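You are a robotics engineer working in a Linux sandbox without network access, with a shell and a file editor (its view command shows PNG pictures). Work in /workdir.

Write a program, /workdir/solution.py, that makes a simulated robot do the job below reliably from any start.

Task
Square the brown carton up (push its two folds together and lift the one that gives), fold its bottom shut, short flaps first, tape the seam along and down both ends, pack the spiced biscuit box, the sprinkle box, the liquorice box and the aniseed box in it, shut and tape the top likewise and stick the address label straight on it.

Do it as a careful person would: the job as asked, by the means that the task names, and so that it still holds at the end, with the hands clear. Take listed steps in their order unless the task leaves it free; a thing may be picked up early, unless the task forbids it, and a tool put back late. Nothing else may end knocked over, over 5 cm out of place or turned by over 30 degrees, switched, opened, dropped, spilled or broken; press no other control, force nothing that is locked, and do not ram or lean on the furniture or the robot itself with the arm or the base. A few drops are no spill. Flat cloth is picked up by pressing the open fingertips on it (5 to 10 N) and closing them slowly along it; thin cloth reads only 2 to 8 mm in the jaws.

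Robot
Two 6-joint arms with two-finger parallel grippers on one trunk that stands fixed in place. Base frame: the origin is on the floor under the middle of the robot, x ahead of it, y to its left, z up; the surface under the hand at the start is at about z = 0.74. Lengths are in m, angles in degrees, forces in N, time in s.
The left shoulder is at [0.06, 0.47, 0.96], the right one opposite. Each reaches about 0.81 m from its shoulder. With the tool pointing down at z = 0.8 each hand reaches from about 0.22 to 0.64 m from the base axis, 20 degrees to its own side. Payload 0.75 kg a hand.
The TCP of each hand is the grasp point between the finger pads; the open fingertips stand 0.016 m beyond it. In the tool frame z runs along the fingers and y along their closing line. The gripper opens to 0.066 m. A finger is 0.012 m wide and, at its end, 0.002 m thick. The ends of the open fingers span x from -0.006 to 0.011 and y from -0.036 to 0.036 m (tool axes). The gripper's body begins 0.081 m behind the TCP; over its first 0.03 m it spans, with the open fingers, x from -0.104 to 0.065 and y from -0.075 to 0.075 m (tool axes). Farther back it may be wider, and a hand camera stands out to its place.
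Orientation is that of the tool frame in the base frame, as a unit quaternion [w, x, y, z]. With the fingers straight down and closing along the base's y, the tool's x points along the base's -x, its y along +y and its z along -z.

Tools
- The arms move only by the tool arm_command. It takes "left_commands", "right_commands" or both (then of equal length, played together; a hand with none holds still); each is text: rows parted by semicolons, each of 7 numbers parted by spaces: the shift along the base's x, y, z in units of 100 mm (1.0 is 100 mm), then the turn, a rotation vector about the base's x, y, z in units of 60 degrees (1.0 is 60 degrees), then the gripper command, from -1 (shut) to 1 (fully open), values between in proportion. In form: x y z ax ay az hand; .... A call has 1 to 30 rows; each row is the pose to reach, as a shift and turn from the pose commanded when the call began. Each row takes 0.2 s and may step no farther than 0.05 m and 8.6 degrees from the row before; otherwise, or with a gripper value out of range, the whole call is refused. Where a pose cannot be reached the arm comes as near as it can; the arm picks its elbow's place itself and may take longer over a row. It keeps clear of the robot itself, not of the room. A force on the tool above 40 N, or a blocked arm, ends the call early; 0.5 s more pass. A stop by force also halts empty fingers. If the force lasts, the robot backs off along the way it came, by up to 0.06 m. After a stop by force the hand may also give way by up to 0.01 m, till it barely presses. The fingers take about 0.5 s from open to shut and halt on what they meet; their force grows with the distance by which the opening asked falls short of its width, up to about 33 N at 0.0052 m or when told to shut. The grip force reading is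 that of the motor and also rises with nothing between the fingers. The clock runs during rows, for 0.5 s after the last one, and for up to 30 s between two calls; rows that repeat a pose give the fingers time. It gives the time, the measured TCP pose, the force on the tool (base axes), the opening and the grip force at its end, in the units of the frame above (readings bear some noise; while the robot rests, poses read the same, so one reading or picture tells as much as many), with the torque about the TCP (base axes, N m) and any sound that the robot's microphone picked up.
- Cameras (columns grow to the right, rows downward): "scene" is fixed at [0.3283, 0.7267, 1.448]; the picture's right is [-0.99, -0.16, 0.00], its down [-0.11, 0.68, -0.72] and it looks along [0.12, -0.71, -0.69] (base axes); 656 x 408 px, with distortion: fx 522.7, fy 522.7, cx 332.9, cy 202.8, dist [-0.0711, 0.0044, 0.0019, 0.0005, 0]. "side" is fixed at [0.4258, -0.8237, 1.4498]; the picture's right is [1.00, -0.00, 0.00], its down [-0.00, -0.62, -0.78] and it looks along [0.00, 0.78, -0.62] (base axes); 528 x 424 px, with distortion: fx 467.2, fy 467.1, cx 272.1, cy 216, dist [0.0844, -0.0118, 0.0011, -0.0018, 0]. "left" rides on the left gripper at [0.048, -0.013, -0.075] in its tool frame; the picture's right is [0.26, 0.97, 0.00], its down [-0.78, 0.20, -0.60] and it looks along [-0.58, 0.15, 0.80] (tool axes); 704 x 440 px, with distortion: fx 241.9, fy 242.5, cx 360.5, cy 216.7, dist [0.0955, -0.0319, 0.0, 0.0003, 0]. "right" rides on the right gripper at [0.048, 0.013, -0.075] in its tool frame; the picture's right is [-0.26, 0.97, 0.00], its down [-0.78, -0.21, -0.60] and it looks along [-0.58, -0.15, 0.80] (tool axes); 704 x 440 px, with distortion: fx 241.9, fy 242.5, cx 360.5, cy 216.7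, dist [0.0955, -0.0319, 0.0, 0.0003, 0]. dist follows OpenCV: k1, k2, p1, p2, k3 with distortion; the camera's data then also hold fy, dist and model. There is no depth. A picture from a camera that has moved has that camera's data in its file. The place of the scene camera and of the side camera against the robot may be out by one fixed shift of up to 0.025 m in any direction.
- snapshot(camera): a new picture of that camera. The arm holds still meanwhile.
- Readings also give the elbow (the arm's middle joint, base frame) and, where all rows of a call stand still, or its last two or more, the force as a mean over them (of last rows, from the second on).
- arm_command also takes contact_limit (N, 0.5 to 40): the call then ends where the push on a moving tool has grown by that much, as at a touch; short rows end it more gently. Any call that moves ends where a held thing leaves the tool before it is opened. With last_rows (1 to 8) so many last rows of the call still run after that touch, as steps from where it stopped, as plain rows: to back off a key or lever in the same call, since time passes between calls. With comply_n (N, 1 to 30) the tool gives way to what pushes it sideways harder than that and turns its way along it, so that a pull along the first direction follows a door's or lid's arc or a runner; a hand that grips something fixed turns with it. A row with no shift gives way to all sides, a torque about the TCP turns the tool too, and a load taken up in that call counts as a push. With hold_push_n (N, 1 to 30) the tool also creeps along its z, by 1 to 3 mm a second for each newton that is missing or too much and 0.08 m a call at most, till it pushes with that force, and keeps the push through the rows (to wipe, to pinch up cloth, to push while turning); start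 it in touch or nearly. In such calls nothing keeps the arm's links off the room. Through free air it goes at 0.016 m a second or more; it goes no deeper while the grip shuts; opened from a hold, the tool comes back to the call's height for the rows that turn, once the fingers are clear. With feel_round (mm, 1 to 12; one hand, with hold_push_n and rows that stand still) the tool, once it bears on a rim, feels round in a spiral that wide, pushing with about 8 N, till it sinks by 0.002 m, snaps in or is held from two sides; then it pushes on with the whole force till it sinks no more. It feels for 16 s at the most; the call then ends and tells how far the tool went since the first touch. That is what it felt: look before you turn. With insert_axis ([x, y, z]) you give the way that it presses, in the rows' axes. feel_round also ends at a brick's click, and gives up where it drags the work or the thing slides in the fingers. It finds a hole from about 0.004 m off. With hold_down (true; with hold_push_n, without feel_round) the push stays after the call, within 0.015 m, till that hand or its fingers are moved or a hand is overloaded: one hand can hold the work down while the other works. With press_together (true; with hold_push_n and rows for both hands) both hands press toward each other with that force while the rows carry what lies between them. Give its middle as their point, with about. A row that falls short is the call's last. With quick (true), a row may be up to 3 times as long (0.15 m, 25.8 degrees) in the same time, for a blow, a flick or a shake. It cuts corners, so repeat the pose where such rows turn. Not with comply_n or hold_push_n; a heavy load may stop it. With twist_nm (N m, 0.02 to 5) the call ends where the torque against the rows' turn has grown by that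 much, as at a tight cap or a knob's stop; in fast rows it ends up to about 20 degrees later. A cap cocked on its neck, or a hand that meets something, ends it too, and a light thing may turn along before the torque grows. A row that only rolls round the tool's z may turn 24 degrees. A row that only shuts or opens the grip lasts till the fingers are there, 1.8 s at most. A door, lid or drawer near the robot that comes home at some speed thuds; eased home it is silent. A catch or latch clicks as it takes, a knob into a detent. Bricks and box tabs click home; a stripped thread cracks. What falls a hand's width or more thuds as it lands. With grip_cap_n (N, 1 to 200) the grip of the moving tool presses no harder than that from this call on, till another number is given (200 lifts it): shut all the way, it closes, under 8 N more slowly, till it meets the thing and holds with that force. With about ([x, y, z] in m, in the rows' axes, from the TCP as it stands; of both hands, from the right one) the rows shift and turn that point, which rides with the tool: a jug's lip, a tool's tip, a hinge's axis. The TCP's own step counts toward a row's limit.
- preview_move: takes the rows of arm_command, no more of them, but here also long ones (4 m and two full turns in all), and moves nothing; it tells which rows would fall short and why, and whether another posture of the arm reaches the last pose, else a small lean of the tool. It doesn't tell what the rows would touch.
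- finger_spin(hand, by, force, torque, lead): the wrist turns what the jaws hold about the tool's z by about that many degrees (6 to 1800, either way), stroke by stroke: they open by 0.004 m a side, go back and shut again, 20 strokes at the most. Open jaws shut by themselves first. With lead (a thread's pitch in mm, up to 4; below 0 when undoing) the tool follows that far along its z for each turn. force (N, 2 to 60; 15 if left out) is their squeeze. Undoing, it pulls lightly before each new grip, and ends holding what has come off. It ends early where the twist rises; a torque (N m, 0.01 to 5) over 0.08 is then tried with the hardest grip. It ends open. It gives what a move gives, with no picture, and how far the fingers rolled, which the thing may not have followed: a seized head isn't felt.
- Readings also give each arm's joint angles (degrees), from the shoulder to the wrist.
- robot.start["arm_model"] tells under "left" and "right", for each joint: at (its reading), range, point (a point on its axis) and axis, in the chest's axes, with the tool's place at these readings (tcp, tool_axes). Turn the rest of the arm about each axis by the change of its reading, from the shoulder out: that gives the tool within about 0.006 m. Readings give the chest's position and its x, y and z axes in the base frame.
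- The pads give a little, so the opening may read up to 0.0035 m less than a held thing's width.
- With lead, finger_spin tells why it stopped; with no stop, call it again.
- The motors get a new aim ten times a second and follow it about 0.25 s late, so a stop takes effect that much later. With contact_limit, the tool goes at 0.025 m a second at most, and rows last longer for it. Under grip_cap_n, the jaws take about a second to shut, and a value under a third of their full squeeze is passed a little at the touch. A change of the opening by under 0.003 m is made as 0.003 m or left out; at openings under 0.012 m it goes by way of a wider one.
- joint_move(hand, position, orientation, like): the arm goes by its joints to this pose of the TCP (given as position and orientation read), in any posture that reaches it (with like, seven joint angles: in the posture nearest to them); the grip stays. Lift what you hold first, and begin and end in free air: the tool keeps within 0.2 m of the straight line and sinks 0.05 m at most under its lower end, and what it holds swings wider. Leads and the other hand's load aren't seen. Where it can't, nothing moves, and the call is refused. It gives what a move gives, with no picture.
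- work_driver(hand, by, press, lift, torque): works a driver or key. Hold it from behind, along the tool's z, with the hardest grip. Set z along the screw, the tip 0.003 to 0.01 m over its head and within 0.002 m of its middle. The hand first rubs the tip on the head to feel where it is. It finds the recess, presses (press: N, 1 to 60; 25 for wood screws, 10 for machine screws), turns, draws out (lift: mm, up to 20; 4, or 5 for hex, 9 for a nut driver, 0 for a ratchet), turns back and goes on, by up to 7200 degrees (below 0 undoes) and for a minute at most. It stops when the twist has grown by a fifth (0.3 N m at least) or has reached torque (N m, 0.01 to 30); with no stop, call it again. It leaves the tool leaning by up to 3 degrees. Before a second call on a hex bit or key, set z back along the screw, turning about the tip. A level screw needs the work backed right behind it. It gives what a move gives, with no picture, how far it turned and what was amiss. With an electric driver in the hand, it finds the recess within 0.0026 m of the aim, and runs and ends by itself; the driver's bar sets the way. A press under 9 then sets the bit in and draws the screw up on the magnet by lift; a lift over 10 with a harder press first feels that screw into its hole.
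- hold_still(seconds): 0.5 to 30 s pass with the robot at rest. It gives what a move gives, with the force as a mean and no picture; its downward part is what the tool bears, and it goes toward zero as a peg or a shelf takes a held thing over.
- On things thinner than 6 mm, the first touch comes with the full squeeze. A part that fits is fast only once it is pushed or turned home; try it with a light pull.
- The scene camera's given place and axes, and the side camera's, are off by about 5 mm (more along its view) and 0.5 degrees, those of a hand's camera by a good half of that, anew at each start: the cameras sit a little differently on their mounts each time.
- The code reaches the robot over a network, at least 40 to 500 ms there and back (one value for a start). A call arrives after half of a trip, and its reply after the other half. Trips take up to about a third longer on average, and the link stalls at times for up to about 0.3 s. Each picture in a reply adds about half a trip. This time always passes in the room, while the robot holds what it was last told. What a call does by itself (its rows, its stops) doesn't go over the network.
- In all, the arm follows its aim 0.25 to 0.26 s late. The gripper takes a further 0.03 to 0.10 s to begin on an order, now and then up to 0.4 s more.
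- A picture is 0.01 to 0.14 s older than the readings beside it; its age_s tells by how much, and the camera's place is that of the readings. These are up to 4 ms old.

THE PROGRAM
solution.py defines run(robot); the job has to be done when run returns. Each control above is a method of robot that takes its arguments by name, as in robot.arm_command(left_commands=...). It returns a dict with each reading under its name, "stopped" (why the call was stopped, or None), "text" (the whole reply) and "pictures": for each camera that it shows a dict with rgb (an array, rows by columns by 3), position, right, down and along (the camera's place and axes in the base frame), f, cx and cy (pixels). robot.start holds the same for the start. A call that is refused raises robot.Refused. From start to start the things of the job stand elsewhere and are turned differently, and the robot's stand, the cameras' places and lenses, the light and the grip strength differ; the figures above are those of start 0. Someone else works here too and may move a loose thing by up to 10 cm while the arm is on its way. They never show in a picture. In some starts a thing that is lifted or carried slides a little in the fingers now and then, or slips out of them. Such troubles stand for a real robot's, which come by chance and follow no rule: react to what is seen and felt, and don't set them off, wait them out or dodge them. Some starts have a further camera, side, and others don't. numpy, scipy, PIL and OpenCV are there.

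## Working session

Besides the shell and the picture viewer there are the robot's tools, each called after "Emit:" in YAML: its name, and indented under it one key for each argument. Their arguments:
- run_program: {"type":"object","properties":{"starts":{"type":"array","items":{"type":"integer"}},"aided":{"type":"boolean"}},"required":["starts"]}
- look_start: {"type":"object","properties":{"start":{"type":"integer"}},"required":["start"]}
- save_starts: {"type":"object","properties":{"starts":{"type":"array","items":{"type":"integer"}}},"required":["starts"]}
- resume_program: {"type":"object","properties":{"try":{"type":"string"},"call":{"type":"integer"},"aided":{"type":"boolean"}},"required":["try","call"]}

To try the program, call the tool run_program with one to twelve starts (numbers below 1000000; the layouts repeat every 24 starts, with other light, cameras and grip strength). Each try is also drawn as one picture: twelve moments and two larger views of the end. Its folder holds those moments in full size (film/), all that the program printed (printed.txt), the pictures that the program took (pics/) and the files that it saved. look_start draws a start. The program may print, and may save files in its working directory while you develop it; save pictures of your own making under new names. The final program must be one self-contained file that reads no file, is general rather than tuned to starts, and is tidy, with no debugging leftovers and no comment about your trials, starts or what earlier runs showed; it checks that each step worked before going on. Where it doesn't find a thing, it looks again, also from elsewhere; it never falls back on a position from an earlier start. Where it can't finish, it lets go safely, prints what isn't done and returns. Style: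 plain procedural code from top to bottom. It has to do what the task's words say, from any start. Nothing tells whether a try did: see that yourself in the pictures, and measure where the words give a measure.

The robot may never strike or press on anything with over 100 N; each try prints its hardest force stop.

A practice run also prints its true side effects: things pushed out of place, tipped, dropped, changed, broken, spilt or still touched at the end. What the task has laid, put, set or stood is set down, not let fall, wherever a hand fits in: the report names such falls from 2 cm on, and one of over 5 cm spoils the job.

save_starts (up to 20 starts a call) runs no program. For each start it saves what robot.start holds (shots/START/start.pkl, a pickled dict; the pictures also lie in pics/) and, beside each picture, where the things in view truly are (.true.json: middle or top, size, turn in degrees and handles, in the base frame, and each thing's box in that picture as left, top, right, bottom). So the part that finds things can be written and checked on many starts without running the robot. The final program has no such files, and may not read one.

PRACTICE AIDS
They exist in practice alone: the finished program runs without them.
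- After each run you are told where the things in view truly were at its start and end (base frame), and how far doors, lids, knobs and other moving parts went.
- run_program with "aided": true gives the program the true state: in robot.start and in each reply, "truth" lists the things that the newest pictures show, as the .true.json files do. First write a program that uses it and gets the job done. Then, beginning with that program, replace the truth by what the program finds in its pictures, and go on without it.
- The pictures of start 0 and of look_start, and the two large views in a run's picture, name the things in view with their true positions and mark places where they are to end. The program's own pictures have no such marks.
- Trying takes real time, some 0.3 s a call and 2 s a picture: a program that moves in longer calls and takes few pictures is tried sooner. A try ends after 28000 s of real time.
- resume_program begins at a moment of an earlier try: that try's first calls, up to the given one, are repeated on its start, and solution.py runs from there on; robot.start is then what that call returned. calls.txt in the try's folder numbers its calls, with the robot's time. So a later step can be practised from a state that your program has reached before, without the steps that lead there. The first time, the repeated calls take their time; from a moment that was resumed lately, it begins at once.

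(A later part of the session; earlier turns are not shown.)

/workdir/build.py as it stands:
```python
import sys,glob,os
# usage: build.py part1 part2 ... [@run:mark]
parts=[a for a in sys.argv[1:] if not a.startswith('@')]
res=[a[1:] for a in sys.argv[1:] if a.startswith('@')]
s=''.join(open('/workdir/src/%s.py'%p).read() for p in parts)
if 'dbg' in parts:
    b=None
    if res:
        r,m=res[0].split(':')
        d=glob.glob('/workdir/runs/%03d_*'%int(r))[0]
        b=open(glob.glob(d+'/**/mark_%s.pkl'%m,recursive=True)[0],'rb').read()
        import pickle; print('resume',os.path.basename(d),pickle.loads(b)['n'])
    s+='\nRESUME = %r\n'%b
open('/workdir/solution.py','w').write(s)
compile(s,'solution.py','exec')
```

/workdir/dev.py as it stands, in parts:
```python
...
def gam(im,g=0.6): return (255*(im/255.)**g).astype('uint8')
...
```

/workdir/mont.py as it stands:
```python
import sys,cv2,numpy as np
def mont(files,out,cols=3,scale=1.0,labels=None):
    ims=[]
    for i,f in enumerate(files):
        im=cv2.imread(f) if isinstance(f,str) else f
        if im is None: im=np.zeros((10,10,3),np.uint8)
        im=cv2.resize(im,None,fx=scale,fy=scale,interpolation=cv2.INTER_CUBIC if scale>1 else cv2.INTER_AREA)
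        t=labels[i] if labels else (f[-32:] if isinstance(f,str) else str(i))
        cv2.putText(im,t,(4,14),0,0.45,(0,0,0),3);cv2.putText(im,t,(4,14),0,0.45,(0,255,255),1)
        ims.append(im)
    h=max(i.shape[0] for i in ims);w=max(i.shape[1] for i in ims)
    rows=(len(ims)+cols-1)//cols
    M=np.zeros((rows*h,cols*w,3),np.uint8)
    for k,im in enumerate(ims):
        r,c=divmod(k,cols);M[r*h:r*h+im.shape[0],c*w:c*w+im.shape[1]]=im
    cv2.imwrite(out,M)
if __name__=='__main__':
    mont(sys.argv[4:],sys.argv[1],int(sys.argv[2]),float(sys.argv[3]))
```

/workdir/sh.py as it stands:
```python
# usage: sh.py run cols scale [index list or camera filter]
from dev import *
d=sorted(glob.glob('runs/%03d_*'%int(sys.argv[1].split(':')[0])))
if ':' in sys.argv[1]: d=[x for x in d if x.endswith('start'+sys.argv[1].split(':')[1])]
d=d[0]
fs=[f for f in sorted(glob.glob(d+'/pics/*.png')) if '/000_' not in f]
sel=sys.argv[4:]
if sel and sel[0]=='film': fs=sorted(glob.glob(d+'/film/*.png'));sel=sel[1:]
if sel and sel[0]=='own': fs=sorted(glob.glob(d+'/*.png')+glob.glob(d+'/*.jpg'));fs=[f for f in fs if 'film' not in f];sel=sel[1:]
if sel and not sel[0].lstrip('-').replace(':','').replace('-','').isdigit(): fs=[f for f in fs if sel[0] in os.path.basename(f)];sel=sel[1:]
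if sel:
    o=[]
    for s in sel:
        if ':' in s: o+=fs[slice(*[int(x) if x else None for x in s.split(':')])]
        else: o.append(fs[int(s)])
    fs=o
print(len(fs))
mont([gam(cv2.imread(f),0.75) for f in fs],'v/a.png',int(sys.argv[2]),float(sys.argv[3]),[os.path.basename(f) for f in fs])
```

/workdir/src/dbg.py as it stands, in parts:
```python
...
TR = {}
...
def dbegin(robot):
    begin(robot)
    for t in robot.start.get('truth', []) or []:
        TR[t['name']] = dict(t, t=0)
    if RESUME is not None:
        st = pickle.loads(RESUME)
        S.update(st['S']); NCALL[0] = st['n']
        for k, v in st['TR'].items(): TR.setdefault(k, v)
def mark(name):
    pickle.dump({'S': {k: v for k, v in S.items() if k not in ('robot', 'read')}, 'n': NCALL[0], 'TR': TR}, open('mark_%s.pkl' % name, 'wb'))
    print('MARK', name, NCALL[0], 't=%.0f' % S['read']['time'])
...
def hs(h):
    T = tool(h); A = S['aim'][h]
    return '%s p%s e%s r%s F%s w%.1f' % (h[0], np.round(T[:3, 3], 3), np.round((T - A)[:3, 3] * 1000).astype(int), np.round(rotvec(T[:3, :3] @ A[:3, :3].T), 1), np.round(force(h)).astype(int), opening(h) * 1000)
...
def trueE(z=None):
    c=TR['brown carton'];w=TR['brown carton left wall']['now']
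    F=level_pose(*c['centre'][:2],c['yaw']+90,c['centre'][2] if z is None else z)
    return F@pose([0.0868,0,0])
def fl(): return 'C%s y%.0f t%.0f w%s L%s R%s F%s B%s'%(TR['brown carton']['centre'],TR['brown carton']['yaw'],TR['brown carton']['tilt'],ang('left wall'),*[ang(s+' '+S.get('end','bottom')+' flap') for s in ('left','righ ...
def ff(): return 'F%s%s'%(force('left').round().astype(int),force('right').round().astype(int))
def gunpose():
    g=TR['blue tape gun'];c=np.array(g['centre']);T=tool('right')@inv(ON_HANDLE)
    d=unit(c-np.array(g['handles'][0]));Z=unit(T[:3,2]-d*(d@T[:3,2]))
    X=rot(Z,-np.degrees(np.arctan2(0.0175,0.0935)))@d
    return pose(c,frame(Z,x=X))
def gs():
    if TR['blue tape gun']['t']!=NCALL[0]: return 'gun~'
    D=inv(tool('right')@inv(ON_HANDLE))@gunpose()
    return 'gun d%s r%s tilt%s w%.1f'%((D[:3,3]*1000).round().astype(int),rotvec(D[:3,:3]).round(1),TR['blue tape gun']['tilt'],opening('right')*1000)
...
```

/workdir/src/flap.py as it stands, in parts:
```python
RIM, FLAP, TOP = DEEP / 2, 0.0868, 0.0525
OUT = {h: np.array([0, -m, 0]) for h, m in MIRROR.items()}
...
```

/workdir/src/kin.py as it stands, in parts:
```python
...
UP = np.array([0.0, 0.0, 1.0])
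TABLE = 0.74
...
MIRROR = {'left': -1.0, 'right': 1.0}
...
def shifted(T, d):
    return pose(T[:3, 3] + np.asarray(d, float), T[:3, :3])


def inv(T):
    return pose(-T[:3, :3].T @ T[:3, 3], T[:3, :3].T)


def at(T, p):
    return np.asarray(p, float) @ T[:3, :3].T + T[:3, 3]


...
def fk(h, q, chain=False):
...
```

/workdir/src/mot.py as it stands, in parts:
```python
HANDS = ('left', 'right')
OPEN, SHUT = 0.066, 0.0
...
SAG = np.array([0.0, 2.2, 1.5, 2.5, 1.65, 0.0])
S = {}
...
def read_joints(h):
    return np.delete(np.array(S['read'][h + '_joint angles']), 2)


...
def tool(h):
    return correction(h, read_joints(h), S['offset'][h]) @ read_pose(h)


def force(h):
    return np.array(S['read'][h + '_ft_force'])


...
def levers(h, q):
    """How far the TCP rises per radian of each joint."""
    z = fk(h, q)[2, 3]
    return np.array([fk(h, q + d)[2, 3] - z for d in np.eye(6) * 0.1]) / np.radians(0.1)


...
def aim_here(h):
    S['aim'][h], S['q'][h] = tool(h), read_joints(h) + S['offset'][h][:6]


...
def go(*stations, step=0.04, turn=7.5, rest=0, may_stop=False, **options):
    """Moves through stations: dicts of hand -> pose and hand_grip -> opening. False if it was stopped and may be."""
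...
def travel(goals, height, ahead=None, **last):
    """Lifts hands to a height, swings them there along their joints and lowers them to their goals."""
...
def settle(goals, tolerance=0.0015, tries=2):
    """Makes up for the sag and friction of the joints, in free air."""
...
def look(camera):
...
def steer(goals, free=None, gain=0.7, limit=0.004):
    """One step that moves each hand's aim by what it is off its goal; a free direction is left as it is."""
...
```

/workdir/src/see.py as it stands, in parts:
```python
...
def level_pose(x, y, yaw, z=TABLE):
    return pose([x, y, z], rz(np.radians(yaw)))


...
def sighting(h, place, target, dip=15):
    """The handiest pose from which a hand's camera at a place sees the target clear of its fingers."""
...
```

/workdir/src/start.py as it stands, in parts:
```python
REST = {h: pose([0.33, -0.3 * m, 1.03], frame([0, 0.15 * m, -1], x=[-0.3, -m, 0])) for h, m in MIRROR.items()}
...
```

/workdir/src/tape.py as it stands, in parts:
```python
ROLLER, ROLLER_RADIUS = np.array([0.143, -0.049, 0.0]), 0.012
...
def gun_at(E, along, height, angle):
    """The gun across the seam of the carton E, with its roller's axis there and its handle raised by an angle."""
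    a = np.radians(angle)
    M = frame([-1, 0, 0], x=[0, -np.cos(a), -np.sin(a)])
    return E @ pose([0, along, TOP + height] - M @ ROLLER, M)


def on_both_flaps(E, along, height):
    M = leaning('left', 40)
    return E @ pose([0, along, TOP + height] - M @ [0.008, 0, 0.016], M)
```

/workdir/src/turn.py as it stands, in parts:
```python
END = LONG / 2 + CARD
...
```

Emit:
resume_program:
  try: "062_start18"
  call: 101
  aided: true

```text
start 18: the program ran to its end; ended at 276 s after 22 calls; force stops 0; side effects: parcel back bottom is still touched; parcel front bottom is still touched; parcel gun is still touched; picture: runs/064_start18/film.png
truly, at the start (base frame, m): brown carton middle [0.45, 0.035, 0.742], turned -90.0 degrees; spiced biscuit box middle [0.371, 0.256, 0.76], turned 163.0 degrees; brown carton inside top [0.405, 0.035, 0.828], turned -90.0 degrees; sprinkle box middle [0.468, 0.392, 0.76], turned 17.0 degrees; liquorice box middle [0.609, 0.355, 0.755], turned 0.0 degrees; aniseed box middle [0.637, 0.107, 0.756], turned -41.0 degrees; address label middle [0.665, -0.32, 0.815], turned -90.0 degrees; brown carton front bottom flap middle [0.356, 0.035, 0.742], turned to 0.0 degrees (shut 90.0, open 0.0); brown carton back bottom flap middle [0.356, -0.135, 0.752], turned to 0.0 degrees (shut 90.0, open 0.0); brown carton left bottom flap middle [0.36, 0.07, 0.749], turned to 0.0 degrees (shut 90.0, open 0.0); brown carton right bottom flap middle [0.36, -0.17, 0.745], turned to -0.0 degrees (shut 90.0, open 0.0); brown carton back wall middle [0.45, -0.135, 0.752], turned to 178.0 degrees (shut 90.0, open 0.0); brown carton left wall middle [0.45, 0.07, 0.749], turned to 2.0 degrees (shut 90.0, open 0.0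); brown carton right wall middle [0.45, -0.17, 0.745], turned to 2.0 degrees (shut 90.0, open 0.0); brown carton left top flap middle [0.54, 0.07, 0.749], turned to 0.0 degrees (shut 90.0, open 0.0); brown carton front top flap middle [0.544, 0.035, 0.742], turned to 0.0 degrees (shut 90.0, open 0.0)
truly, at the end (base frame, m): brown carton middle [0.337, -0.17, 0.876], turned -44.0 degrees; spiced biscuit box middle [0.371, 0.256, 0.76], turned 163.0 degrees; brown carton inside top [0.398, -0.108, 0.921], turned -44.0 degrees; sprinkle box middle [0.468, 0.392, 0.76], turned 17.0 degrees; liquorice box middle [0.609, 0.355, 0.755], turned 0.0 degrees; aniseed box middle [0.639, 0.107, 0.756], turned -42.0 degrees; address label middle [0.665, -0.32, 0.815], turned -90.0 degrees; brown carton back bottom flap middle [0.429, -0.075, 0.937], turned to 76.7 degrees (shut 90.0, open 0.0); brown carton front bottom flap middle [0.367, -0.139, 0.933], turned to 82.2 degrees (shut 90.0, open 0.0); brown carton left bottom flap middle [0.342, -0.052, 0.924], turned to 89.2 degrees (shut 90.0, open 0.0); blue tape gun middle [0.569, -0.258, 1.079], turned 67.0 degrees; brown carton right bottom flap middle [0.454, -0.163, 0.924], turned to 89.3 degrees (shut 90.0, open 0.0); brown carton back wall middle [0.458, -0.045, 0.876], turned to 89.8 degrees (shut 90.0, open 0.0); brown carton left wall middle [0.311, -0.022, 0.876], turned to 90.2 degrees (shut 90.0, open 0.0); brown carton right wall middle [0.485, -0.193, 0.876], turned to 90.2 degrees (shut 90.0, open 0.0); brown carton back top flap middle [0.458, -0.045, 0.783], turned to 0.5 degrees (shut 90.0, open 0.0)
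truly, parts that move: brown carton front bottom flap turns from 90 (shut) to 0 (open) degrees: 0 at the start, 0 to 82.2 on the way, 82.2 at the end; brown carton back bottom flap turns from 90 (shut) to 0 (open) degrees: 0 at the start, 0 to 76.7 on the way, 76.7 at the end; brown carton left bottom flap turns from 90 (shut) to 0 (open) degrees: 0 at the start, 0 to 89.2 on the way, 89.2 at the end; brown carton right bottom flap turns from 90 (shut) to 0 (open) degrees: -0 at the start, -0 to 89.3 on the way, 89.3 at the end; brown carton back wall turns from 90 (shut) to 0 (open) degrees: 178 at the start, 89.8 to 178 on the way, 89.8 at the end; brown carton left wall turns from 90 (shut) to 0 (open) degrees: 2 at the start, 2 to 90.2 on the way, 90.2 at the end; brown carton right wall turns from 90 (shut) to 0 (open) degrees: 2 at the start, 2 to 90.2 on the way, 90.2 at the end; brown carton left top flap turns from 90 (shut) to 0 (open) degrees: 0 at the start, 0 to 0 on the way, -0 at the end
pinched C[0.275, -0.125, 0.876] y-75 t90 w90 L87 R87 F44 B47 F[-8 18  1][  4 -12  -1]
carried C[0.349, -0.163, 0.876] y-46 t90 w90 L87 R87 F44 B47~ F[-8 13  1][-2 -9  0]
shoved C[0.345, -0.158, 0.876] y-46 t90 w90 L87 R87 F44 B47~ F[ 2 -5 -2][-9 -3  0]
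[ 0.4074 -0.0977  0.8765]
MARK placed 107 t=243
0.022
gun d[-1  2  0] r[-0.   0.2 -1.1] tilt0 w22.0 F[ 1 -2  1][-3 -1  1]
gun d[ 2  2 -8] r[-2.3 12.5 -0.1] tilt13 w22.0 F[ 2 -2  0][ 2  2 -8]
press C[0.337, -0.17, 0.876] y-44 t90 w90 L89 R89 F81 B75 F[ 0  0 11][ 1  1 -7]
gun d[ 4  1 -7] r[-2.3 12.2  0.2] tilt102 w22.0 F[ 0  1 10][-5 -1 -6]
MARK gun 123 t=274
```

```bash
cd /workdir; python3 sh.py 64 3 0.7
```

```text
5
```

View /workdir/v/a.png

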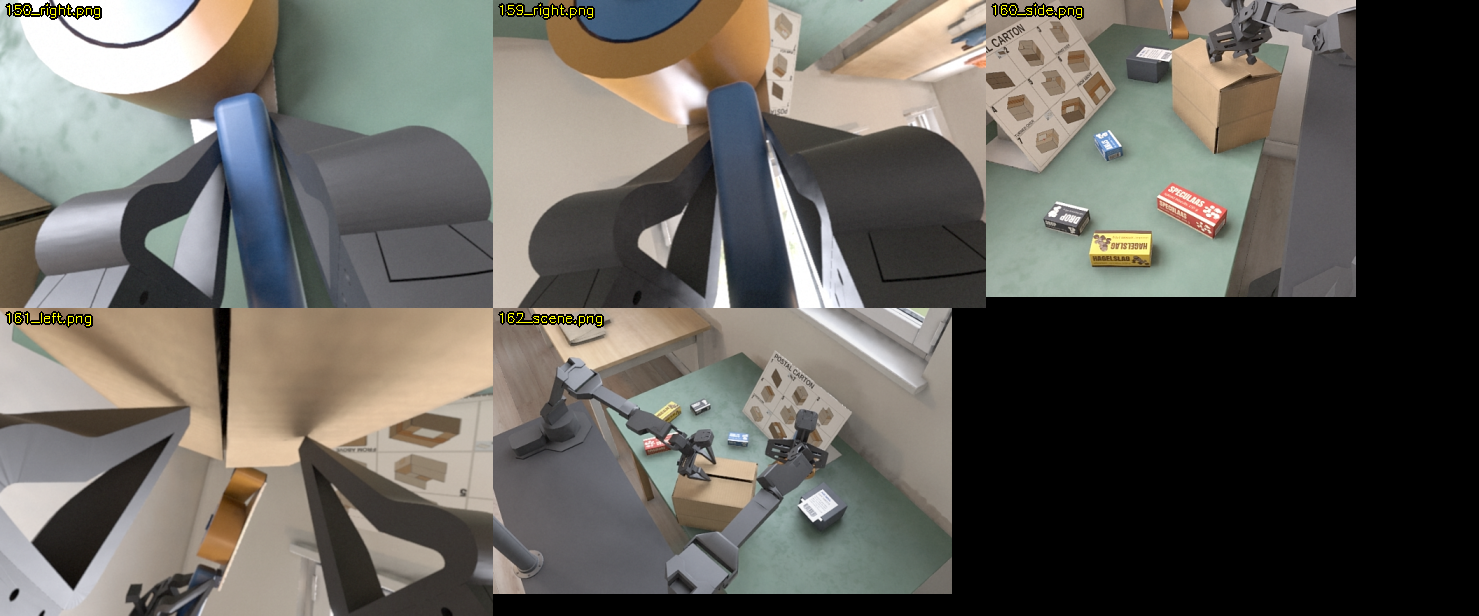

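```bash
cd /workdir; cat > src/e3.py <<'EOF'
e=END+ROLLER_RADIUS
def gp(n=''):
    if TR: print(n,gs(),ff())
def roller(E):
    G=gunpose();r=at(inv(E),at(G,ROLLER));d=inv(E)[:3,:3]@G[:3,0]
    return '%s a%.0f s%.0f'%(((r-[0,0,TOP])*1000).round().astype(int),np.degrees(np.arctan2(-d[2],-d[1])),np.degrees(np.arcsin(d[0])))
def st(n):
    E=trueE(TABLE+0.1365);print(n,roller(E),(E[:2,3]*1000).round(),fl()[22:],ff(),S['read']['right_ft_torque'])
def run(robot):
    global ON_HANDLE
    dbegin(robot)
    ON_HANDLE=inv(gunpose())@tool('right')
    E=trueE(TABLE+0.1365)
    go({'left':on_both_flaps(E,0.05,0.06)});settle({'left':on_both_flaps(E,0.05,0.06)})
    go({'left':on_both_flaps(E,0.05,0.012)},{'left':on_both_flaps(E,0.05,0),'left_grip':0.04},step=0.012,rest=1)
    for k in range(5):
        go(steer({'left':on_both_flaps(E,0.05,0.0)},limit=0.006),rest=1);print(hs('left'),fl())
        if force('left')[2]>17: break
    E=trueE(TABLE+0.1365)
    g=lambda *p:{'right':gun_at(E,*p)@ON_HANDLE}
    go(g(-e-0.02,-0.04,100));settle(g(-e-0.02,-0.04,100));st('before')
    for d in (0.008,0,-0.006,-0.012):
        go(g(-e-d,-0.04,100),step=0.005,rest=1);st('in')
    look('scene');mark('wall')
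    for z in (-0.02,0):
        go(g(-e+0.012,z,100),step=0.005,rest=1);st('up')
    go(g(-e+0.012,0.012,100),g(-e+0.025,0.012,100),step=0.005,rest=1);st('corner');look('left')
    go(g(-e+0.04,0.0,100),step=0.005,rest=1);st('top')
    go(g(-0.05,0.0,100),step=0.005,rest=1);st('top');look('left');look('scene');look('side');mark('top')
EOF
python3 build.py kin cam mot see dbg start sq stand flap turn tape e3 @64:gun
```

```text
resume 064_start18 123
```

Emit:
resume_program:
  try: "064_start18"
  call: 123
  aided: true

```text
start 18: the program ran to its end; ended at 309 s after 26 calls; force stops 0; side effects: parcel back bottom is still touched; parcel front bottom is still touched; parcel gun is still touched; picture: runs/065_start18/film.png
truly, at the start (base frame, m): brown carton middle [0.45, 0.035, 0.742], turned -90.0 degrees; spiced biscuit box middle [0.371, 0.256, 0.76], turned 163.0 degrees; brown carton inside top [0.405, 0.035, 0.828], turned -90.0 degrees; sprinkle box middle [0.468, 0.392, 0.76], turned 17.0 degrees; liquorice box middle [0.609, 0.355, 0.755], turned 0.0 degrees; aniseed box middle [0.637, 0.107, 0.756], turned -41.0 degrees; address label middle [0.665, -0.32, 0.815], turned -90.0 degrees; brown carton front bottom flap middle [0.356, 0.035, 0.742], turned to 0.0 degrees (shut 90.0, open 0.0); brown carton back bottom flap middle [0.356, -0.135, 0.752], turned to 0.0 degrees (shut 90.0, open 0.0); brown carton left bottom flap middle [0.36, 0.07, 0.749], turned to 0.0 degrees (shut 90.0, open 0.0); brown carton right bottom flap middle [0.36, -0.17, 0.745], turned to -0.0 degrees (shut 90.0, open 0.0); brown carton back wall middle [0.45, -0.135, 0.752], turned to 178.0 degrees (shut 90.0, open 0.0); brown carton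 left wall middle [0.45, 0.07, 0.749], turned to 2.0 degrees (shut 90.0, open 0.0); brown carton right wall middle [0.45, -0.17, 0.745], turned to 2.0 degrees (shut 90.0, open 0.0); brown carton left top flap middle [0.54, 0.07, 0.749], turned to 0.0 degrees (shut 90.0, open 0.0); brown carton front top flap middle [0.544, 0.035, 0.742], turned to 0.0 degrees (shut 90.0, open 0.0)
truly, at the end (base frame, m): brown carton middle [0.326, -0.157, 0.876], turned -44.0 degrees; spiced biscuit box middle [0.371, 0.256, 0.76], turned 163.0 degrees; brown carton inside top [0.386, -0.095, 0.921], turned -44.0 degrees; sprinkle box middle [0.468, 0.392, 0.76], turned 17.0 degrees; liquorice box middle [0.609, 0.355, 0.755], turned 0.0 degrees; aniseed box middle [0.639, 0.107, 0.756], turned -42.0 degrees; address label middle [0.665, -0.32, 0.815], turned -90.0 degrees; brown carton left bottom flap middle [0.33, -0.041, 0.923], turned to 90.0 degrees (shut 90.0, open 0.0); brown carton front bottom flap middle [0.356, -0.126, 0.927], turned to 90.3 degrees (shut 90.0, open 0.0); brown carton back bottom flap middle [0.417, -0.064, 0.927], turned to 90.3 degrees (shut 90.0, open 0.0); blue tape gun middle [0.48, -0.179, 1.071], turned 127.0 degrees; brown carton left wall middle [0.299, -0.011, 0.876], turned to 89.6 degrees (shut 90.0, open 0.0); brown carton back wall middle [0.447, -0.032, 0.876], turned to 90.4 degrees (shut 90.0, open 0.0); brown carton right bottom flap middle [0.444, -0.149, 0.923], turned to 90.0 degrees (shut 90.0, open 0.0); brown carton right wall middle [0.475, -0.179, 0.876], turned to 89.6 degrees (shut 90.0, open 0.0); brown carton left top flap middle [0.299, -0.011, 0.787], turned to -0.0 degrees (shut 90.0, open 0.0)
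truly, parts that move: brown carton front bottom flap turns from 90 (shut) to 0 (open) degrees: 0 at the start, 0 to 90.3 on the way, 90.3 at the end; brown carton back bottom flap turns from 90 (shut) to 0 (open) degrees: 0 at the start, 0 to 90.3 on the way, 90.3 at the end; brown carton left bottom flap turns from 90 (shut) to 0 (open) degrees: 0 at the start, 0 to 90 on the way, 90 at the end; brown carton right bottom flap turns from 90 (shut) to 0 (open) degrees: -0 at the start, -0 to 90 on the way, 90 at the end; brown carton back wall turns from 90 (shut) to 0 (open) degrees: 178 at the start, 89.8 to 178 on the way, 90.4 at the end; brown carton left wall turns from 90 (shut) to 0 (open) degrees: 2 at the start, 2 to 90.2 on the way, 89.6 at the end; brown carton right wall turns from 90 (shut) to 0 (open) degrees: 2 at the start, 2 to 90.2 on the way, 89.6 at the end; brown carton left top flap turns from 90 (shut) to 0 (open) degrees: 0 at the start, 0 to 0 on the way, -0 at the end
l p[ 0.358 -0.073  0.96 ] e[-1 -6 20] r[-2.4 -1.5 -0.7] F[-1  2  6] w40.0 C[0.326, -0.16, 0.876] y-44 t90 w90 L89 R89 F79 B79
l p[ 0.359 -0.071  0.956] e[ 1 -6 22] r[-2.5 -1.4 -0.5] F[ 0 -1  7] w40.0 C[0.327, -0.158, 0.876] y-44 t90 w90 L89 R89 F83 B83
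l p[ 0.36  -0.07   0.951] e[ 2 -6 22] r[-2.9 -1.7 -0.4] F[ 3 -4 10] w39.6 C[0.327, -0.158, 0.876] y-44 t90 w90 L90 R90 F87 B88
l p[ 0.359 -0.069  0.948] e[ 2 -5 23] r[-2.9 -1.6 -0.4] F[ 1 -3  9] w39.6 C[0.327, -0.157, 0.876] y-44 t90 w90 L90 R90 F90 B90
l p[ 0.36  -0.069  0.948] e[ 3 -5 24] r[-2.8 -1.6  0. ] F[ 0  2 10] w40.0 C[0.327, -0.157, 0.876] y-44 t90 w90 L90 R90 F90 B90
before [   1 -156  -40] a100 s-0 [387. -95.] ] y-44 t90 w90 L90 R90 F90 B90 F[0 2 9][-2 -1 -6] [0.0, 0.08, -0.05]
in [   1 -144  -42] a100 s-1 [387. -95.] ] y-44 t90 w90 L90 R90 F90 B90 F[-1  2  9][ 9  2 -2] [0.03, 0.1, 0.12]
in [   1 -139  -43] a99 s-1 [387. -95.] ] y-44 t90 w90 L90 R90 F90 B90 F[ 0  2 11][ 9  3 -2] [0.03, 0.1, 0.11]
in [   0 -137  -42] a99 s-0 [387. -95.] ] y-44 t90 w90 L90 R90 F90 B90 F[-1  3 10][10  1 -3] [-0.1, -0.06, 0.11]
in [   0 -137  -42] a99 s-0 [387. -95.] ] y-44 t90 w90 L90 R90 F90 B90 F[0 2 9][10  1 -3] [-0.22, -0.29, 0.11]
MARK wall 140 t=297
up [   1 -138  -24] a99 s0 [386. -95.] ] y-44 t90 w90 L90 R90 F90 B90 F[ 0  2 10][ 5 -1 -6] [-0.25, -0.21, 0.17]
up [   3 -132    2] a99 s0 [386. -95.] ] y-44 t90 w90 L90 R90 F90 B90 F[ 0  1 10][-2 -2 -5] [-0.13, -0.19, 0.03]
corner [   5 -114   11] a100 s-0 [386. -95.] ] y-44 t90 w90 L90 R90 F90 B90 F[ 0  2 10][10  3 -1] [0.04, 0.09, 0.1]
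  TEXT 145 heard: rip
top [  9 -98  11] a100 s1 [386. -95.] ] y-44 t90 w90 L90 R90 F90 B90 F[ 0  0 10][7 2 4] [0.09, 0.29, 0.07]
  TEXT 146 heard: rip
top [  5 -53  10] a100 s1 [386. -95.] ] y-44 t90 w90 L90 R90 F90 B90 F[ 0  1 10][7 3 4] [0.0, 0.34, 0.08]
MARK top 149 t=308
```

```bash
cd /workdir; python3 sh.py 65 2 1
```

```text
6
```

View /workdir/v/a.png

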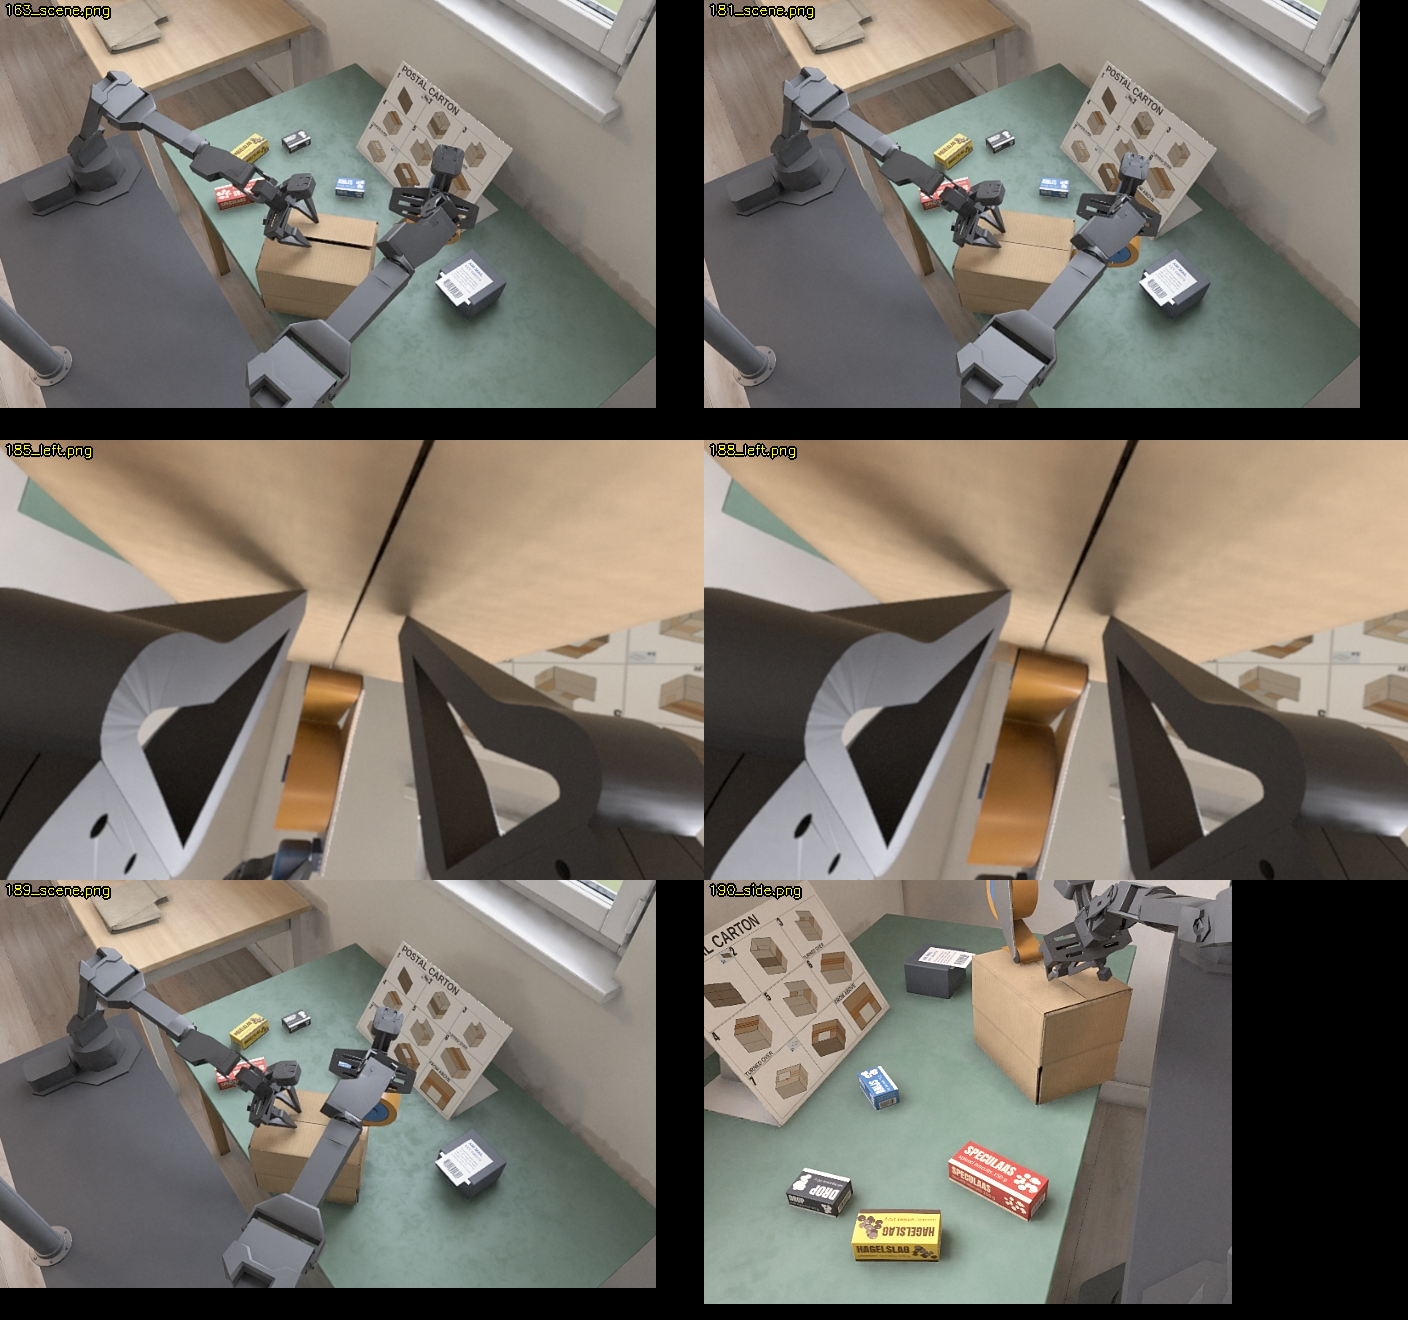

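```bash
cd /workdir; python3 - <<'EOF'
s=open('src/e3.py').read()
s=s[:s.index('def run')]+'''def run(robot):
    global ON_HANDLE
    dbegin(robot)
    ON_HANDLE=inv(gunpose())@tool('right')
    E=trueE(TABLE+0.1365)
    g=lambda *p:{'right':gun_at(E,*p)@ON_HANDLE}
    go({'left':on_both_flaps(E,0.06,0.06)});travel({'left':shifted(REST['left'],[0.1,0.05,0])},1.03);st('left off')
    go(g(0.03,0.0,80),step=0.01,turn=4,rest=1);st('top')
    go(g(0.11,0.0,55),step=0.01,turn=4,rest=1);st('top');look('side');mark('end')
    go(g(e-0.008,0.0,45),step=0.005,turn=4,rest=1);st('edge')
    go(g(e-0.004,-0.015,42),step=0.005,turn=4,rest=1);st('round')
    go(g(e-0.004,-0.06,42),step=0.005,turn=4,rest=1);st('down');look('side');mark('down')
    for a in (50,58,66,74):
        go(g(e-0.002+0.0286*(np.sin(np.radians(a-25))-0.42),-0.06,a),turn=4,rest=1);st('tilt')
    look('side')
    go(g(e+0.03,-0.08,74),step=0.005,rest=1);st('pull');look('side')
    print([k for k in TR if 'carton' not in k])
'''
open('src/e3.py','w').write(s)
EOF
python3 build.py kin cam mot see dbg start sq stand flap turn tape e3 @65:top
```

```text
resume 065_start18 149
```

Emit:
resume_program:
  try: "065_start18"
  call: 149
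  aided: true

```text
start 18: the program ran to its end; ended at 341 s after 16 calls; force stops 0; side effects: parcel gun is still touched; picture: runs/066_start18/film.png
truly, at the start (base frame, m): brown carton middle [0.45, 0.035, 0.742], turned -90.0 degrees; spiced biscuit box middle [0.371, 0.256, 0.76], turned 163.0 degrees; brown carton inside top [0.405, 0.035, 0.828], turned -90.0 degrees; sprinkle box middle [0.468, 0.392, 0.76], turned 17.0 degrees; liquorice box middle [0.609, 0.355, 0.755], turned 0.0 degrees; aniseed box middle [0.637, 0.107, 0.756], turned -41.0 degrees; address label middle [0.665, -0.32, 0.815], turned -90.0 degrees; brown carton front bottom flap middle [0.356, 0.035, 0.742], turned to 0.0 degrees (shut 90.0, open 0.0); brown carton back bottom flap middle [0.356, -0.135, 0.752], turned to 0.0 degrees (shut 90.0, open 0.0); brown carton left bottom flap middle [0.36, 0.07, 0.749], turned to 0.0 degrees (shut 90.0, open 0.0); brown carton right bottom flap middle [0.36, -0.17, 0.745], turned to -0.0 degrees (shut 90.0, open 0.0); brown carton back wall middle [0.45, -0.135, 0.752], turned to 178.0 degrees (shut 90.0, open 0.0); brown carton left wall middle [0.45, 0.07, 0.749], turned to 2.0 degrees (shut 90.0, open 0.0); brown carton right wall middle [0.45, -0.17, 0.745], turned to 2.0 degrees (shut 90.0, open 0.0); brown carton left top flap middle [0.54, 0.07, 0.749], turned to 0.0 degrees (shut 90.0, open 0.0); brown carton front top flap middle [0.544, 0.035, 0.742], turned to 0.0 degrees (shut 90.0, open 0.0)
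truly, at the end (base frame, m): brown carton middle [0.339, -0.168, 0.876], turned -45.0 degrees; spiced biscuit box middle [0.371, 0.256, 0.76], turned 163.0 degrees; brown carton inside top [0.4, -0.106, 0.921], turned -45.0 degrees; sprinkle box middle [0.468, 0.392, 0.76], turned 17.0 degrees; liquorice box middle [0.609, 0.355, 0.755], turned 0.0 degrees; aniseed box middle [0.639, 0.107, 0.756], turned -42.0 degrees; address label middle [0.665, -0.32, 0.815], turned -90.0 degrees; blue tape gun middle [0.275, 0.016, 1.005], turned -43.0 degrees; brown carton left bottom flap middle [0.344, -0.051, 0.923], turned to 90.0 degrees (shut 90.0, open 0.0); brown carton left wall middle [0.314, -0.021, 0.876], turned to 89.6 degrees (shut 90.0, open 0.0); brown carton back bottom flap middle [0.431, -0.075, 0.927], turned to 90.2 degrees (shut 90.0, open 0.0); brown carton front bottom flap middle [0.369, -0.137, 0.927], turned to 90.2 degrees (shut 90.0, open 0.0); brown carton left top flap middle [0.314, -0.02, 0.787], turned to -0.0 degrees (shut 90.0, open 0.0); brown carton back wall middle [0.462, -0.045, 0.876], turned to 90.4 degrees (shut 90.0, open 0.0); brown carton right bottom flap middle [0.457, -0.161, 0.923], turned to 90.0 degrees (shut 90.0, open 0.0); brown carton back top flap middle [0.461, -0.045, 0.783], turned to 1.5 degrees (shut 90.0, open 0.0)
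truly, parts that move: brown carton front bottom flap turns from 90 (shut) to 0 (open) degrees: 0 at the start, 0 to 90.3 on the way, 90.2 at the end; brown carton back bottom flap turns from 90 (shut) to 0 (open) degrees: 0 at the start, 0 to 90.3 on the way, 90.2 at the end; brown carton left bottom flap turns from 90 (shut) to 0 (open) degrees: 0 at the start, 0 to 90 on the way, 90 at the end; brown carton right bottom flap turns from 90 (shut) to 0 (open) degrees: -0 at the start, -0 to 90 on the way, 90 at the end; brown carton back wall turns from 90 (shut) to 0 (open) degrees: 178 at the start, 89.8 to 178 on the way, 90.4 at the end; brown carton left wall turns from 90 (shut) to 0 (open) degrees: 2 at the start, 2 to 90.2 on the way, 89.6 at the end; brown carton right wall turns from 90 (shut) to 0 (open) degrees: 2 at the start, 2 to 90.2 on the way, 89.6 at the end; brown carton left top flap turns from 90 (shut) to 0 (open) degrees: 0 at the start, 0 to 0 on the way, -0 at the end
left off [  7 -53  10] a100 s1 [385. -93.] ] y-44 t90 w90 L90 R90 F90 B90 F[ 6 -3  2][5 2 2] [0.1, 0.22, 0.08]
  TEXT 152 heard: rip, rip
top [ 2 26 11] a80 s0 [385. -93.] ] y-44 t90 w90 L90 R90 F90 B90 F[ 5 -2  1][-2 -6 -4] [0.1, 0.15, 0.1]
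  TEXT 153 heard: rip, rip
top [  6 107  11] a55 s1 [385. -93.] ] y-44 t90 w90 L90 R90 F90 B90 F[ 4 -2  1][ 0 -8 -4] [0.12, 0.05, 0.07]
MARK end 154 t=324
edge [  1 127   5] a45 s-1 [385. -93.] ] y-44 t90 w90 L90 R90 F90 B90 F[ 2 -2  0][  0 -12  -7] [0.32, 0.22, 0.02]
round [  4 134 -10] a42 s0 [387. -95.] ] y-44 t90 w90 L90 R90 F90 B90 F[3 0 0][  1 -11  -7] [0.2, 0.23, 0.02]
down [  4 133 -55] a42 s0 [387. -95.] ] y-44 t90 w90 L90 R90 F90 B90 F[ 3 -1 -1][ 0  2 -2] [0.16, 0.23, -0.02]
MARK down 158 t=332
tilt [  4 133 -61] a49 s-0 [387. -96.] ] y-44 t90 w90 L90 R90 F90 B90 F[ 2 -2  0][ 1 12 -3] [0.11, 0.08, -0.01]
tilt [  1 141 -62] a58 s-0 [388. -96.] ] y-44 t90 w90 L90 R90 F90 B90 F[ 3 -2  1][ 0 11 -3] [0.08, 0.04, 0.03]
tilt [ -1 149 -61] a65 s-1 [392. -99.] ] y-44 t90 w90 L90 R90 F90 B90 F[3 0 0][ 1 10 -2] [0.08, 0.0, -0.03]
tilt [ -1 160 -59] a73 s0 [ 400. -107.] ] y-45 t90 w90 L90 R90 F90 B90 F[ 1 -1  0][ 2  9 -3] [0.11, 0.07, -0.16]
  TEXT 164 heard: snap
pull [ -3 182 -75] a74 s0 [ 400. -107.] ] y-45 t90 w90 L90 R90 F90 B90 F[2 0 1][-2 -8 -6] [0.06, 0.12, 0.01]
['spiced biscuit box', 'sprinkle box', 'liquorice box', 'aniseed box', 'address label', 'blue tape gun', 'label feeder']
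```

```bash
cd /workdir; cat > crop.py <<'EOF'
# usage: crop.py run filter x0 y0 x1 y1 scale cols [slice]
from dev import *
d=sorted(glob.glob('runs/%03d_*'%int(sys.argv[1].split(':')[0])))
if ':' in sys.argv[1]: d=[x for x in d if x.endswith('start'+sys.argv[1].split(':')[1])]
fs=[f for f in sorted(glob.glob(d[0]+'/pics/*.png')) if '/000_' not in f and sys.argv[2] in os.path.basename(f)]
x0,y0,x1,y1=map(int,sys.argv[3:7])
if len(sys.argv)>9: fs=fs[slice(*[int(x) if x else None for x in sys.argv[9].split(':')])]
mont([cv2.resize(gam(cv2.imread(f)[y0:y1,x0:x1],0.8),None,fx=float(sys.argv[7]),fy=float(sys.argv[7]),interpolation=cv2.INTER_CUBIC) for f in fs],'v/a.png',int(sys.argv[8]),1.0,[os.path.basename(f) for f in fs])
EOF
python3 crop.py 66 side 250 0 500 240 2 2 -4:
```

```text
(no output)
```

View /workdir/v/a.png

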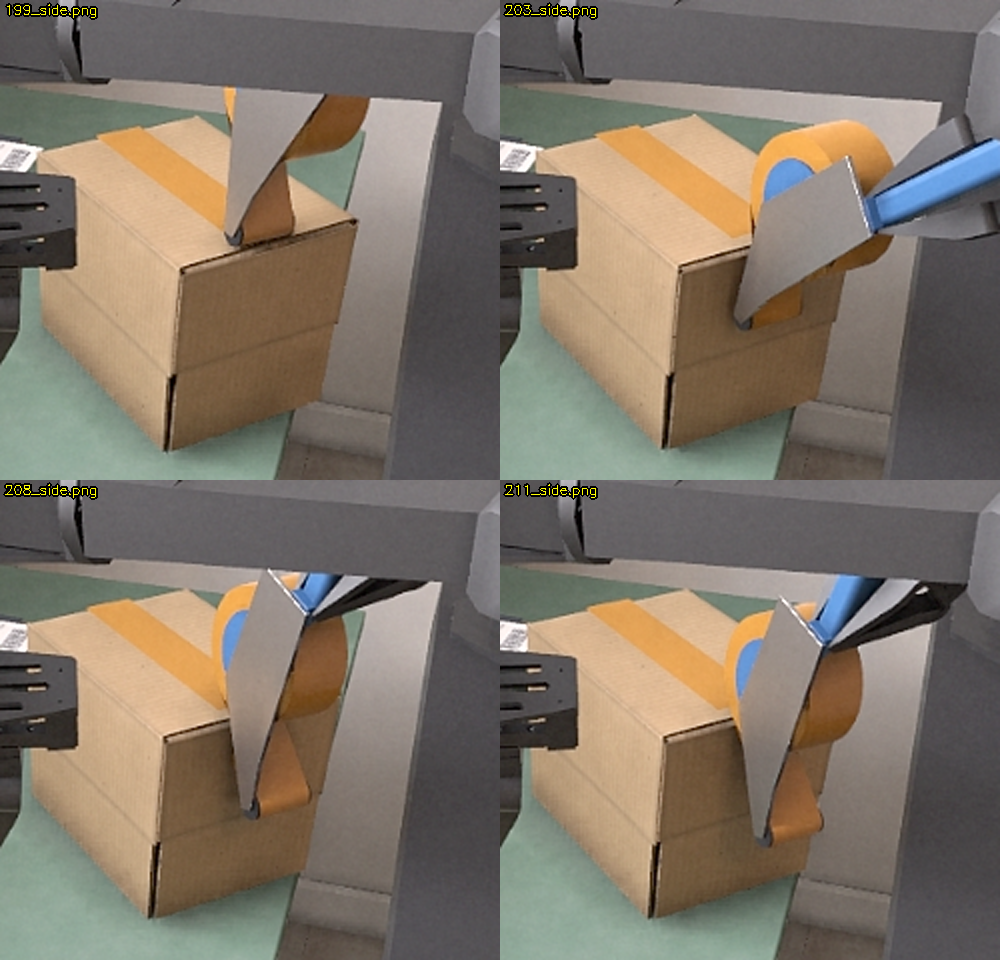

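```bash
cd /workdir; python3 - <<'EOF'
s=open('src/e3.py').read()
s=s[:s.index('def run')]+'''def ends(E,z=0):
    for h in HANDS:
        T=sighting(h,at(E,OUT[h]*0.25+[-0.04*MIRROR[h],0,0.12+z]),at(E,OUT[h]*0.12+[0,0,0.01]))
        travel({h:T},1.05,**{h+'_grip':OPEN});look(h)
def run(robot):
    dbegin(robot)
    for h in HANDS: S['sent'][h]=fk(h,read_joints(h)+SAG*levers(h,read_joints(h)));aim_here(h)
    E=trueE(TABLE+0.1365)
    go({'right':shifted(S['aim']['right'],E[:3,1]*0.03+0.03*UP)},step=0.01);look('side')
    H=level_pose(0.459,-0.393,-10,0.769)@ON_HANDLE
    travel({'right':shifted(H,0.07*UP)},1.17);gp()
    go({'right':H},step=0.008,rest=2);gp()
    go({'right_grip':0.05,'rows':3},{'right':shifted(H,0.06*UP)},step=0.02);print(TR['blue tape gun'])
    travel(REST,1.05);mark('taped')
    ends(E)
    T=sighting('right',[0.55,-0.45,0.88],[0.59,-0.45,0.77]);travel({'right':T},1.05);look('right')
'''
open('src/e3.py','w').write(s)
EOF
tail -4 runs/066_start18/calls.txt | cut -c1-150; python3 build.py kin cam mot see dbg start sq stand flap turn tape e3 @66:down
```

```text
162 337.9 s arm_command
163 338.2 s snapshot
164 340.7 s arm_command
165 341.0 s snapshot
resume 066_start18 158
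```

Emit:
resume_program:
  try: "066_start18"
  call: 165
  aided: true

```text
start 18: the program ran to its end; ended at 379 s after 13 calls; force stops 0; side effects: parcel gun is still touched; picture: runs/067_start18/film.png
truly, at the start (base frame, m): brown carton middle [0.45, 0.035, 0.742], turned -90.0 degrees; spiced biscuit box middle [0.371, 0.256, 0.76], turned 163.0 degrees; brown carton inside top [0.405, 0.035, 0.828], turned -90.0 degrees; sprinkle box middle [0.468, 0.392, 0.76], turned 17.0 degrees; liquorice box middle [0.609, 0.355, 0.755], turned 0.0 degrees; aniseed box middle [0.637, 0.107, 0.756], turned -41.0 degrees; address label middle [0.665, -0.32, 0.815], turned -90.0 degrees; brown carton front bottom flap middle [0.356, 0.035, 0.742], turned to 0.0 degrees (shut 90.0, open 0.0); brown carton back bottom flap middle [0.356, -0.135, 0.752], turned to 0.0 degrees (shut 90.0, open 0.0); brown carton left bottom flap middle [0.36, 0.07, 0.749], turned to 0.0 degrees (shut 90.0, open 0.0); brown carton right bottom flap middle [0.36, -0.17, 0.745], turned to -0.0 degrees (shut 90.0, open 0.0); brown carton back wall middle [0.45, -0.135, 0.752], turned to 178.0 degrees (shut 90.0, open 0.0); brown carton left wall middle [0.45, 0.07, 0.749], turned to 2.0 degrees (shut 90.0, open 0.0); brown carton right wall middle [0.45, -0.17, 0.745], turned to 2.0 degrees (shut 90.0, open 0.0); brown carton left top flap middle [0.54, 0.07, 0.749], turned to 0.0 degrees (shut 90.0, open 0.0); brown carton front top flap middle [0.544, 0.035, 0.742], turned to 0.0 degrees (shut 90.0, open 0.0)
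truly, at the end (base frame, m): brown carton middle [0.339, -0.168, 0.876], turned -45.0 degrees; spiced biscuit box middle [0.371, 0.256, 0.76], turned 163.0 degrees; brown carton inside top [0.4, -0.106, 0.921], turned -45.0 degrees; sprinkle box middle [0.468, 0.392, 0.76], turned 17.0 degrees; liquorice box middle [0.609, 0.355, 0.755], turned 0.0 degrees; aniseed box middle [0.639, 0.107, 0.756], turned -42.0 degrees; address label middle [0.665, -0.32, 0.815], turned -90.0 degrees; brown carton left wall middle [0.314, -0.021, 0.876], turned to 89.6 degrees (shut 90.0, open 0.0); brown carton left bottom flap middle [0.344, -0.051, 0.923], turned to 90.0 degrees (shut 90.0, open 0.0); blue tape gun middle [0.457, -0.389, 0.769], turned -10.0 degrees; label feeder middle [0.691, -0.32, 0.777], turned -90.0 degrees; brown carton back bottom flap middle [0.431, -0.075, 0.927], turned to 90.2 degrees (shut 90.0, open 0.0); brown carton left top flap middle [0.314, -0.02, 0.787], turned to -0.0 degrees (shut 90.0, open 0.0); brown carton front bottom flap middle [0.369, -0.137, 0.927], turned to 90.2 degrees (shut 90.0, open 0.0); brown carton back wall middle [0.462, -0.045, 0.876], turned to 90.4 degrees (shut 90.0, open 0.0); brown carton back top flap middle [0.461, -0.045, 0.783], turned to 1.5 degrees (shut 90.0, open 0.0)
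truly, parts that move: brown carton front bottom flap turns from 90 (shut) to 0 (open) degrees: 0 at the start, 0 to 90.3 on the way, 90.2 at the end; brown carton back bottom flap turns from 90 (shut) to 0 (open) degrees: 0 at the start, 0 to 90.3 on the way, 90.2 at the end; brown carton left bottom flap turns from 90 (shut) to 0 (open) degrees: 0 at the start, 0 to 90 on the way, 90 at the end; brown carton right bottom flap turns from 90 (shut) to 0 (open) degrees: -0 at the start, -0 to 90 on the way, 90 at the end; brown carton back wall turns from 90 (shut) to 0 (open) degrees: 178 at the start, 90.4 to 178 on the way, 90.4 at the end; brown carton left wall turns from 90 (shut) to 0 (open) degrees: 2 at the start, 2 to 89.6 on the way, 89.6 at the end; brown carton right wall turns from 90 (shut) to 0 (open) degrees: 2 at the start, 2 to 89.6 on the way, 89.6 at the end; brown carton left top flap turns from 90 (shut) to 0 (open) degrees: 0 at the start, 0 to 0 on the way, -0 at the end
 gun d[ 2  2 -8] r[-2.3 12.5 -0.2] tilt14 w22.0 F[ 1 -1  0][ 0  1 -1]
 gun d[-1  2  0] r[-0.1  0.6 -0.3] tilt2 w22.0 F[ 1 -1  1][-3 -1  0]
{'name': 'blue tape gun', 'centre': [0.457, -0.389, 0.769], 'size': [0.307, 0.125, 0.058], 'yaw': -10.0, 'tilt': 0, 'foot_top_z': [0.74, 0.798], 'handles': [[0.362, -0.389, 0.769]], 't': 164}
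MARK taped 165 t=363
```

```bash
cd /workdir; python3 sh.py 67 2 1 -4:
```

```text
4
```

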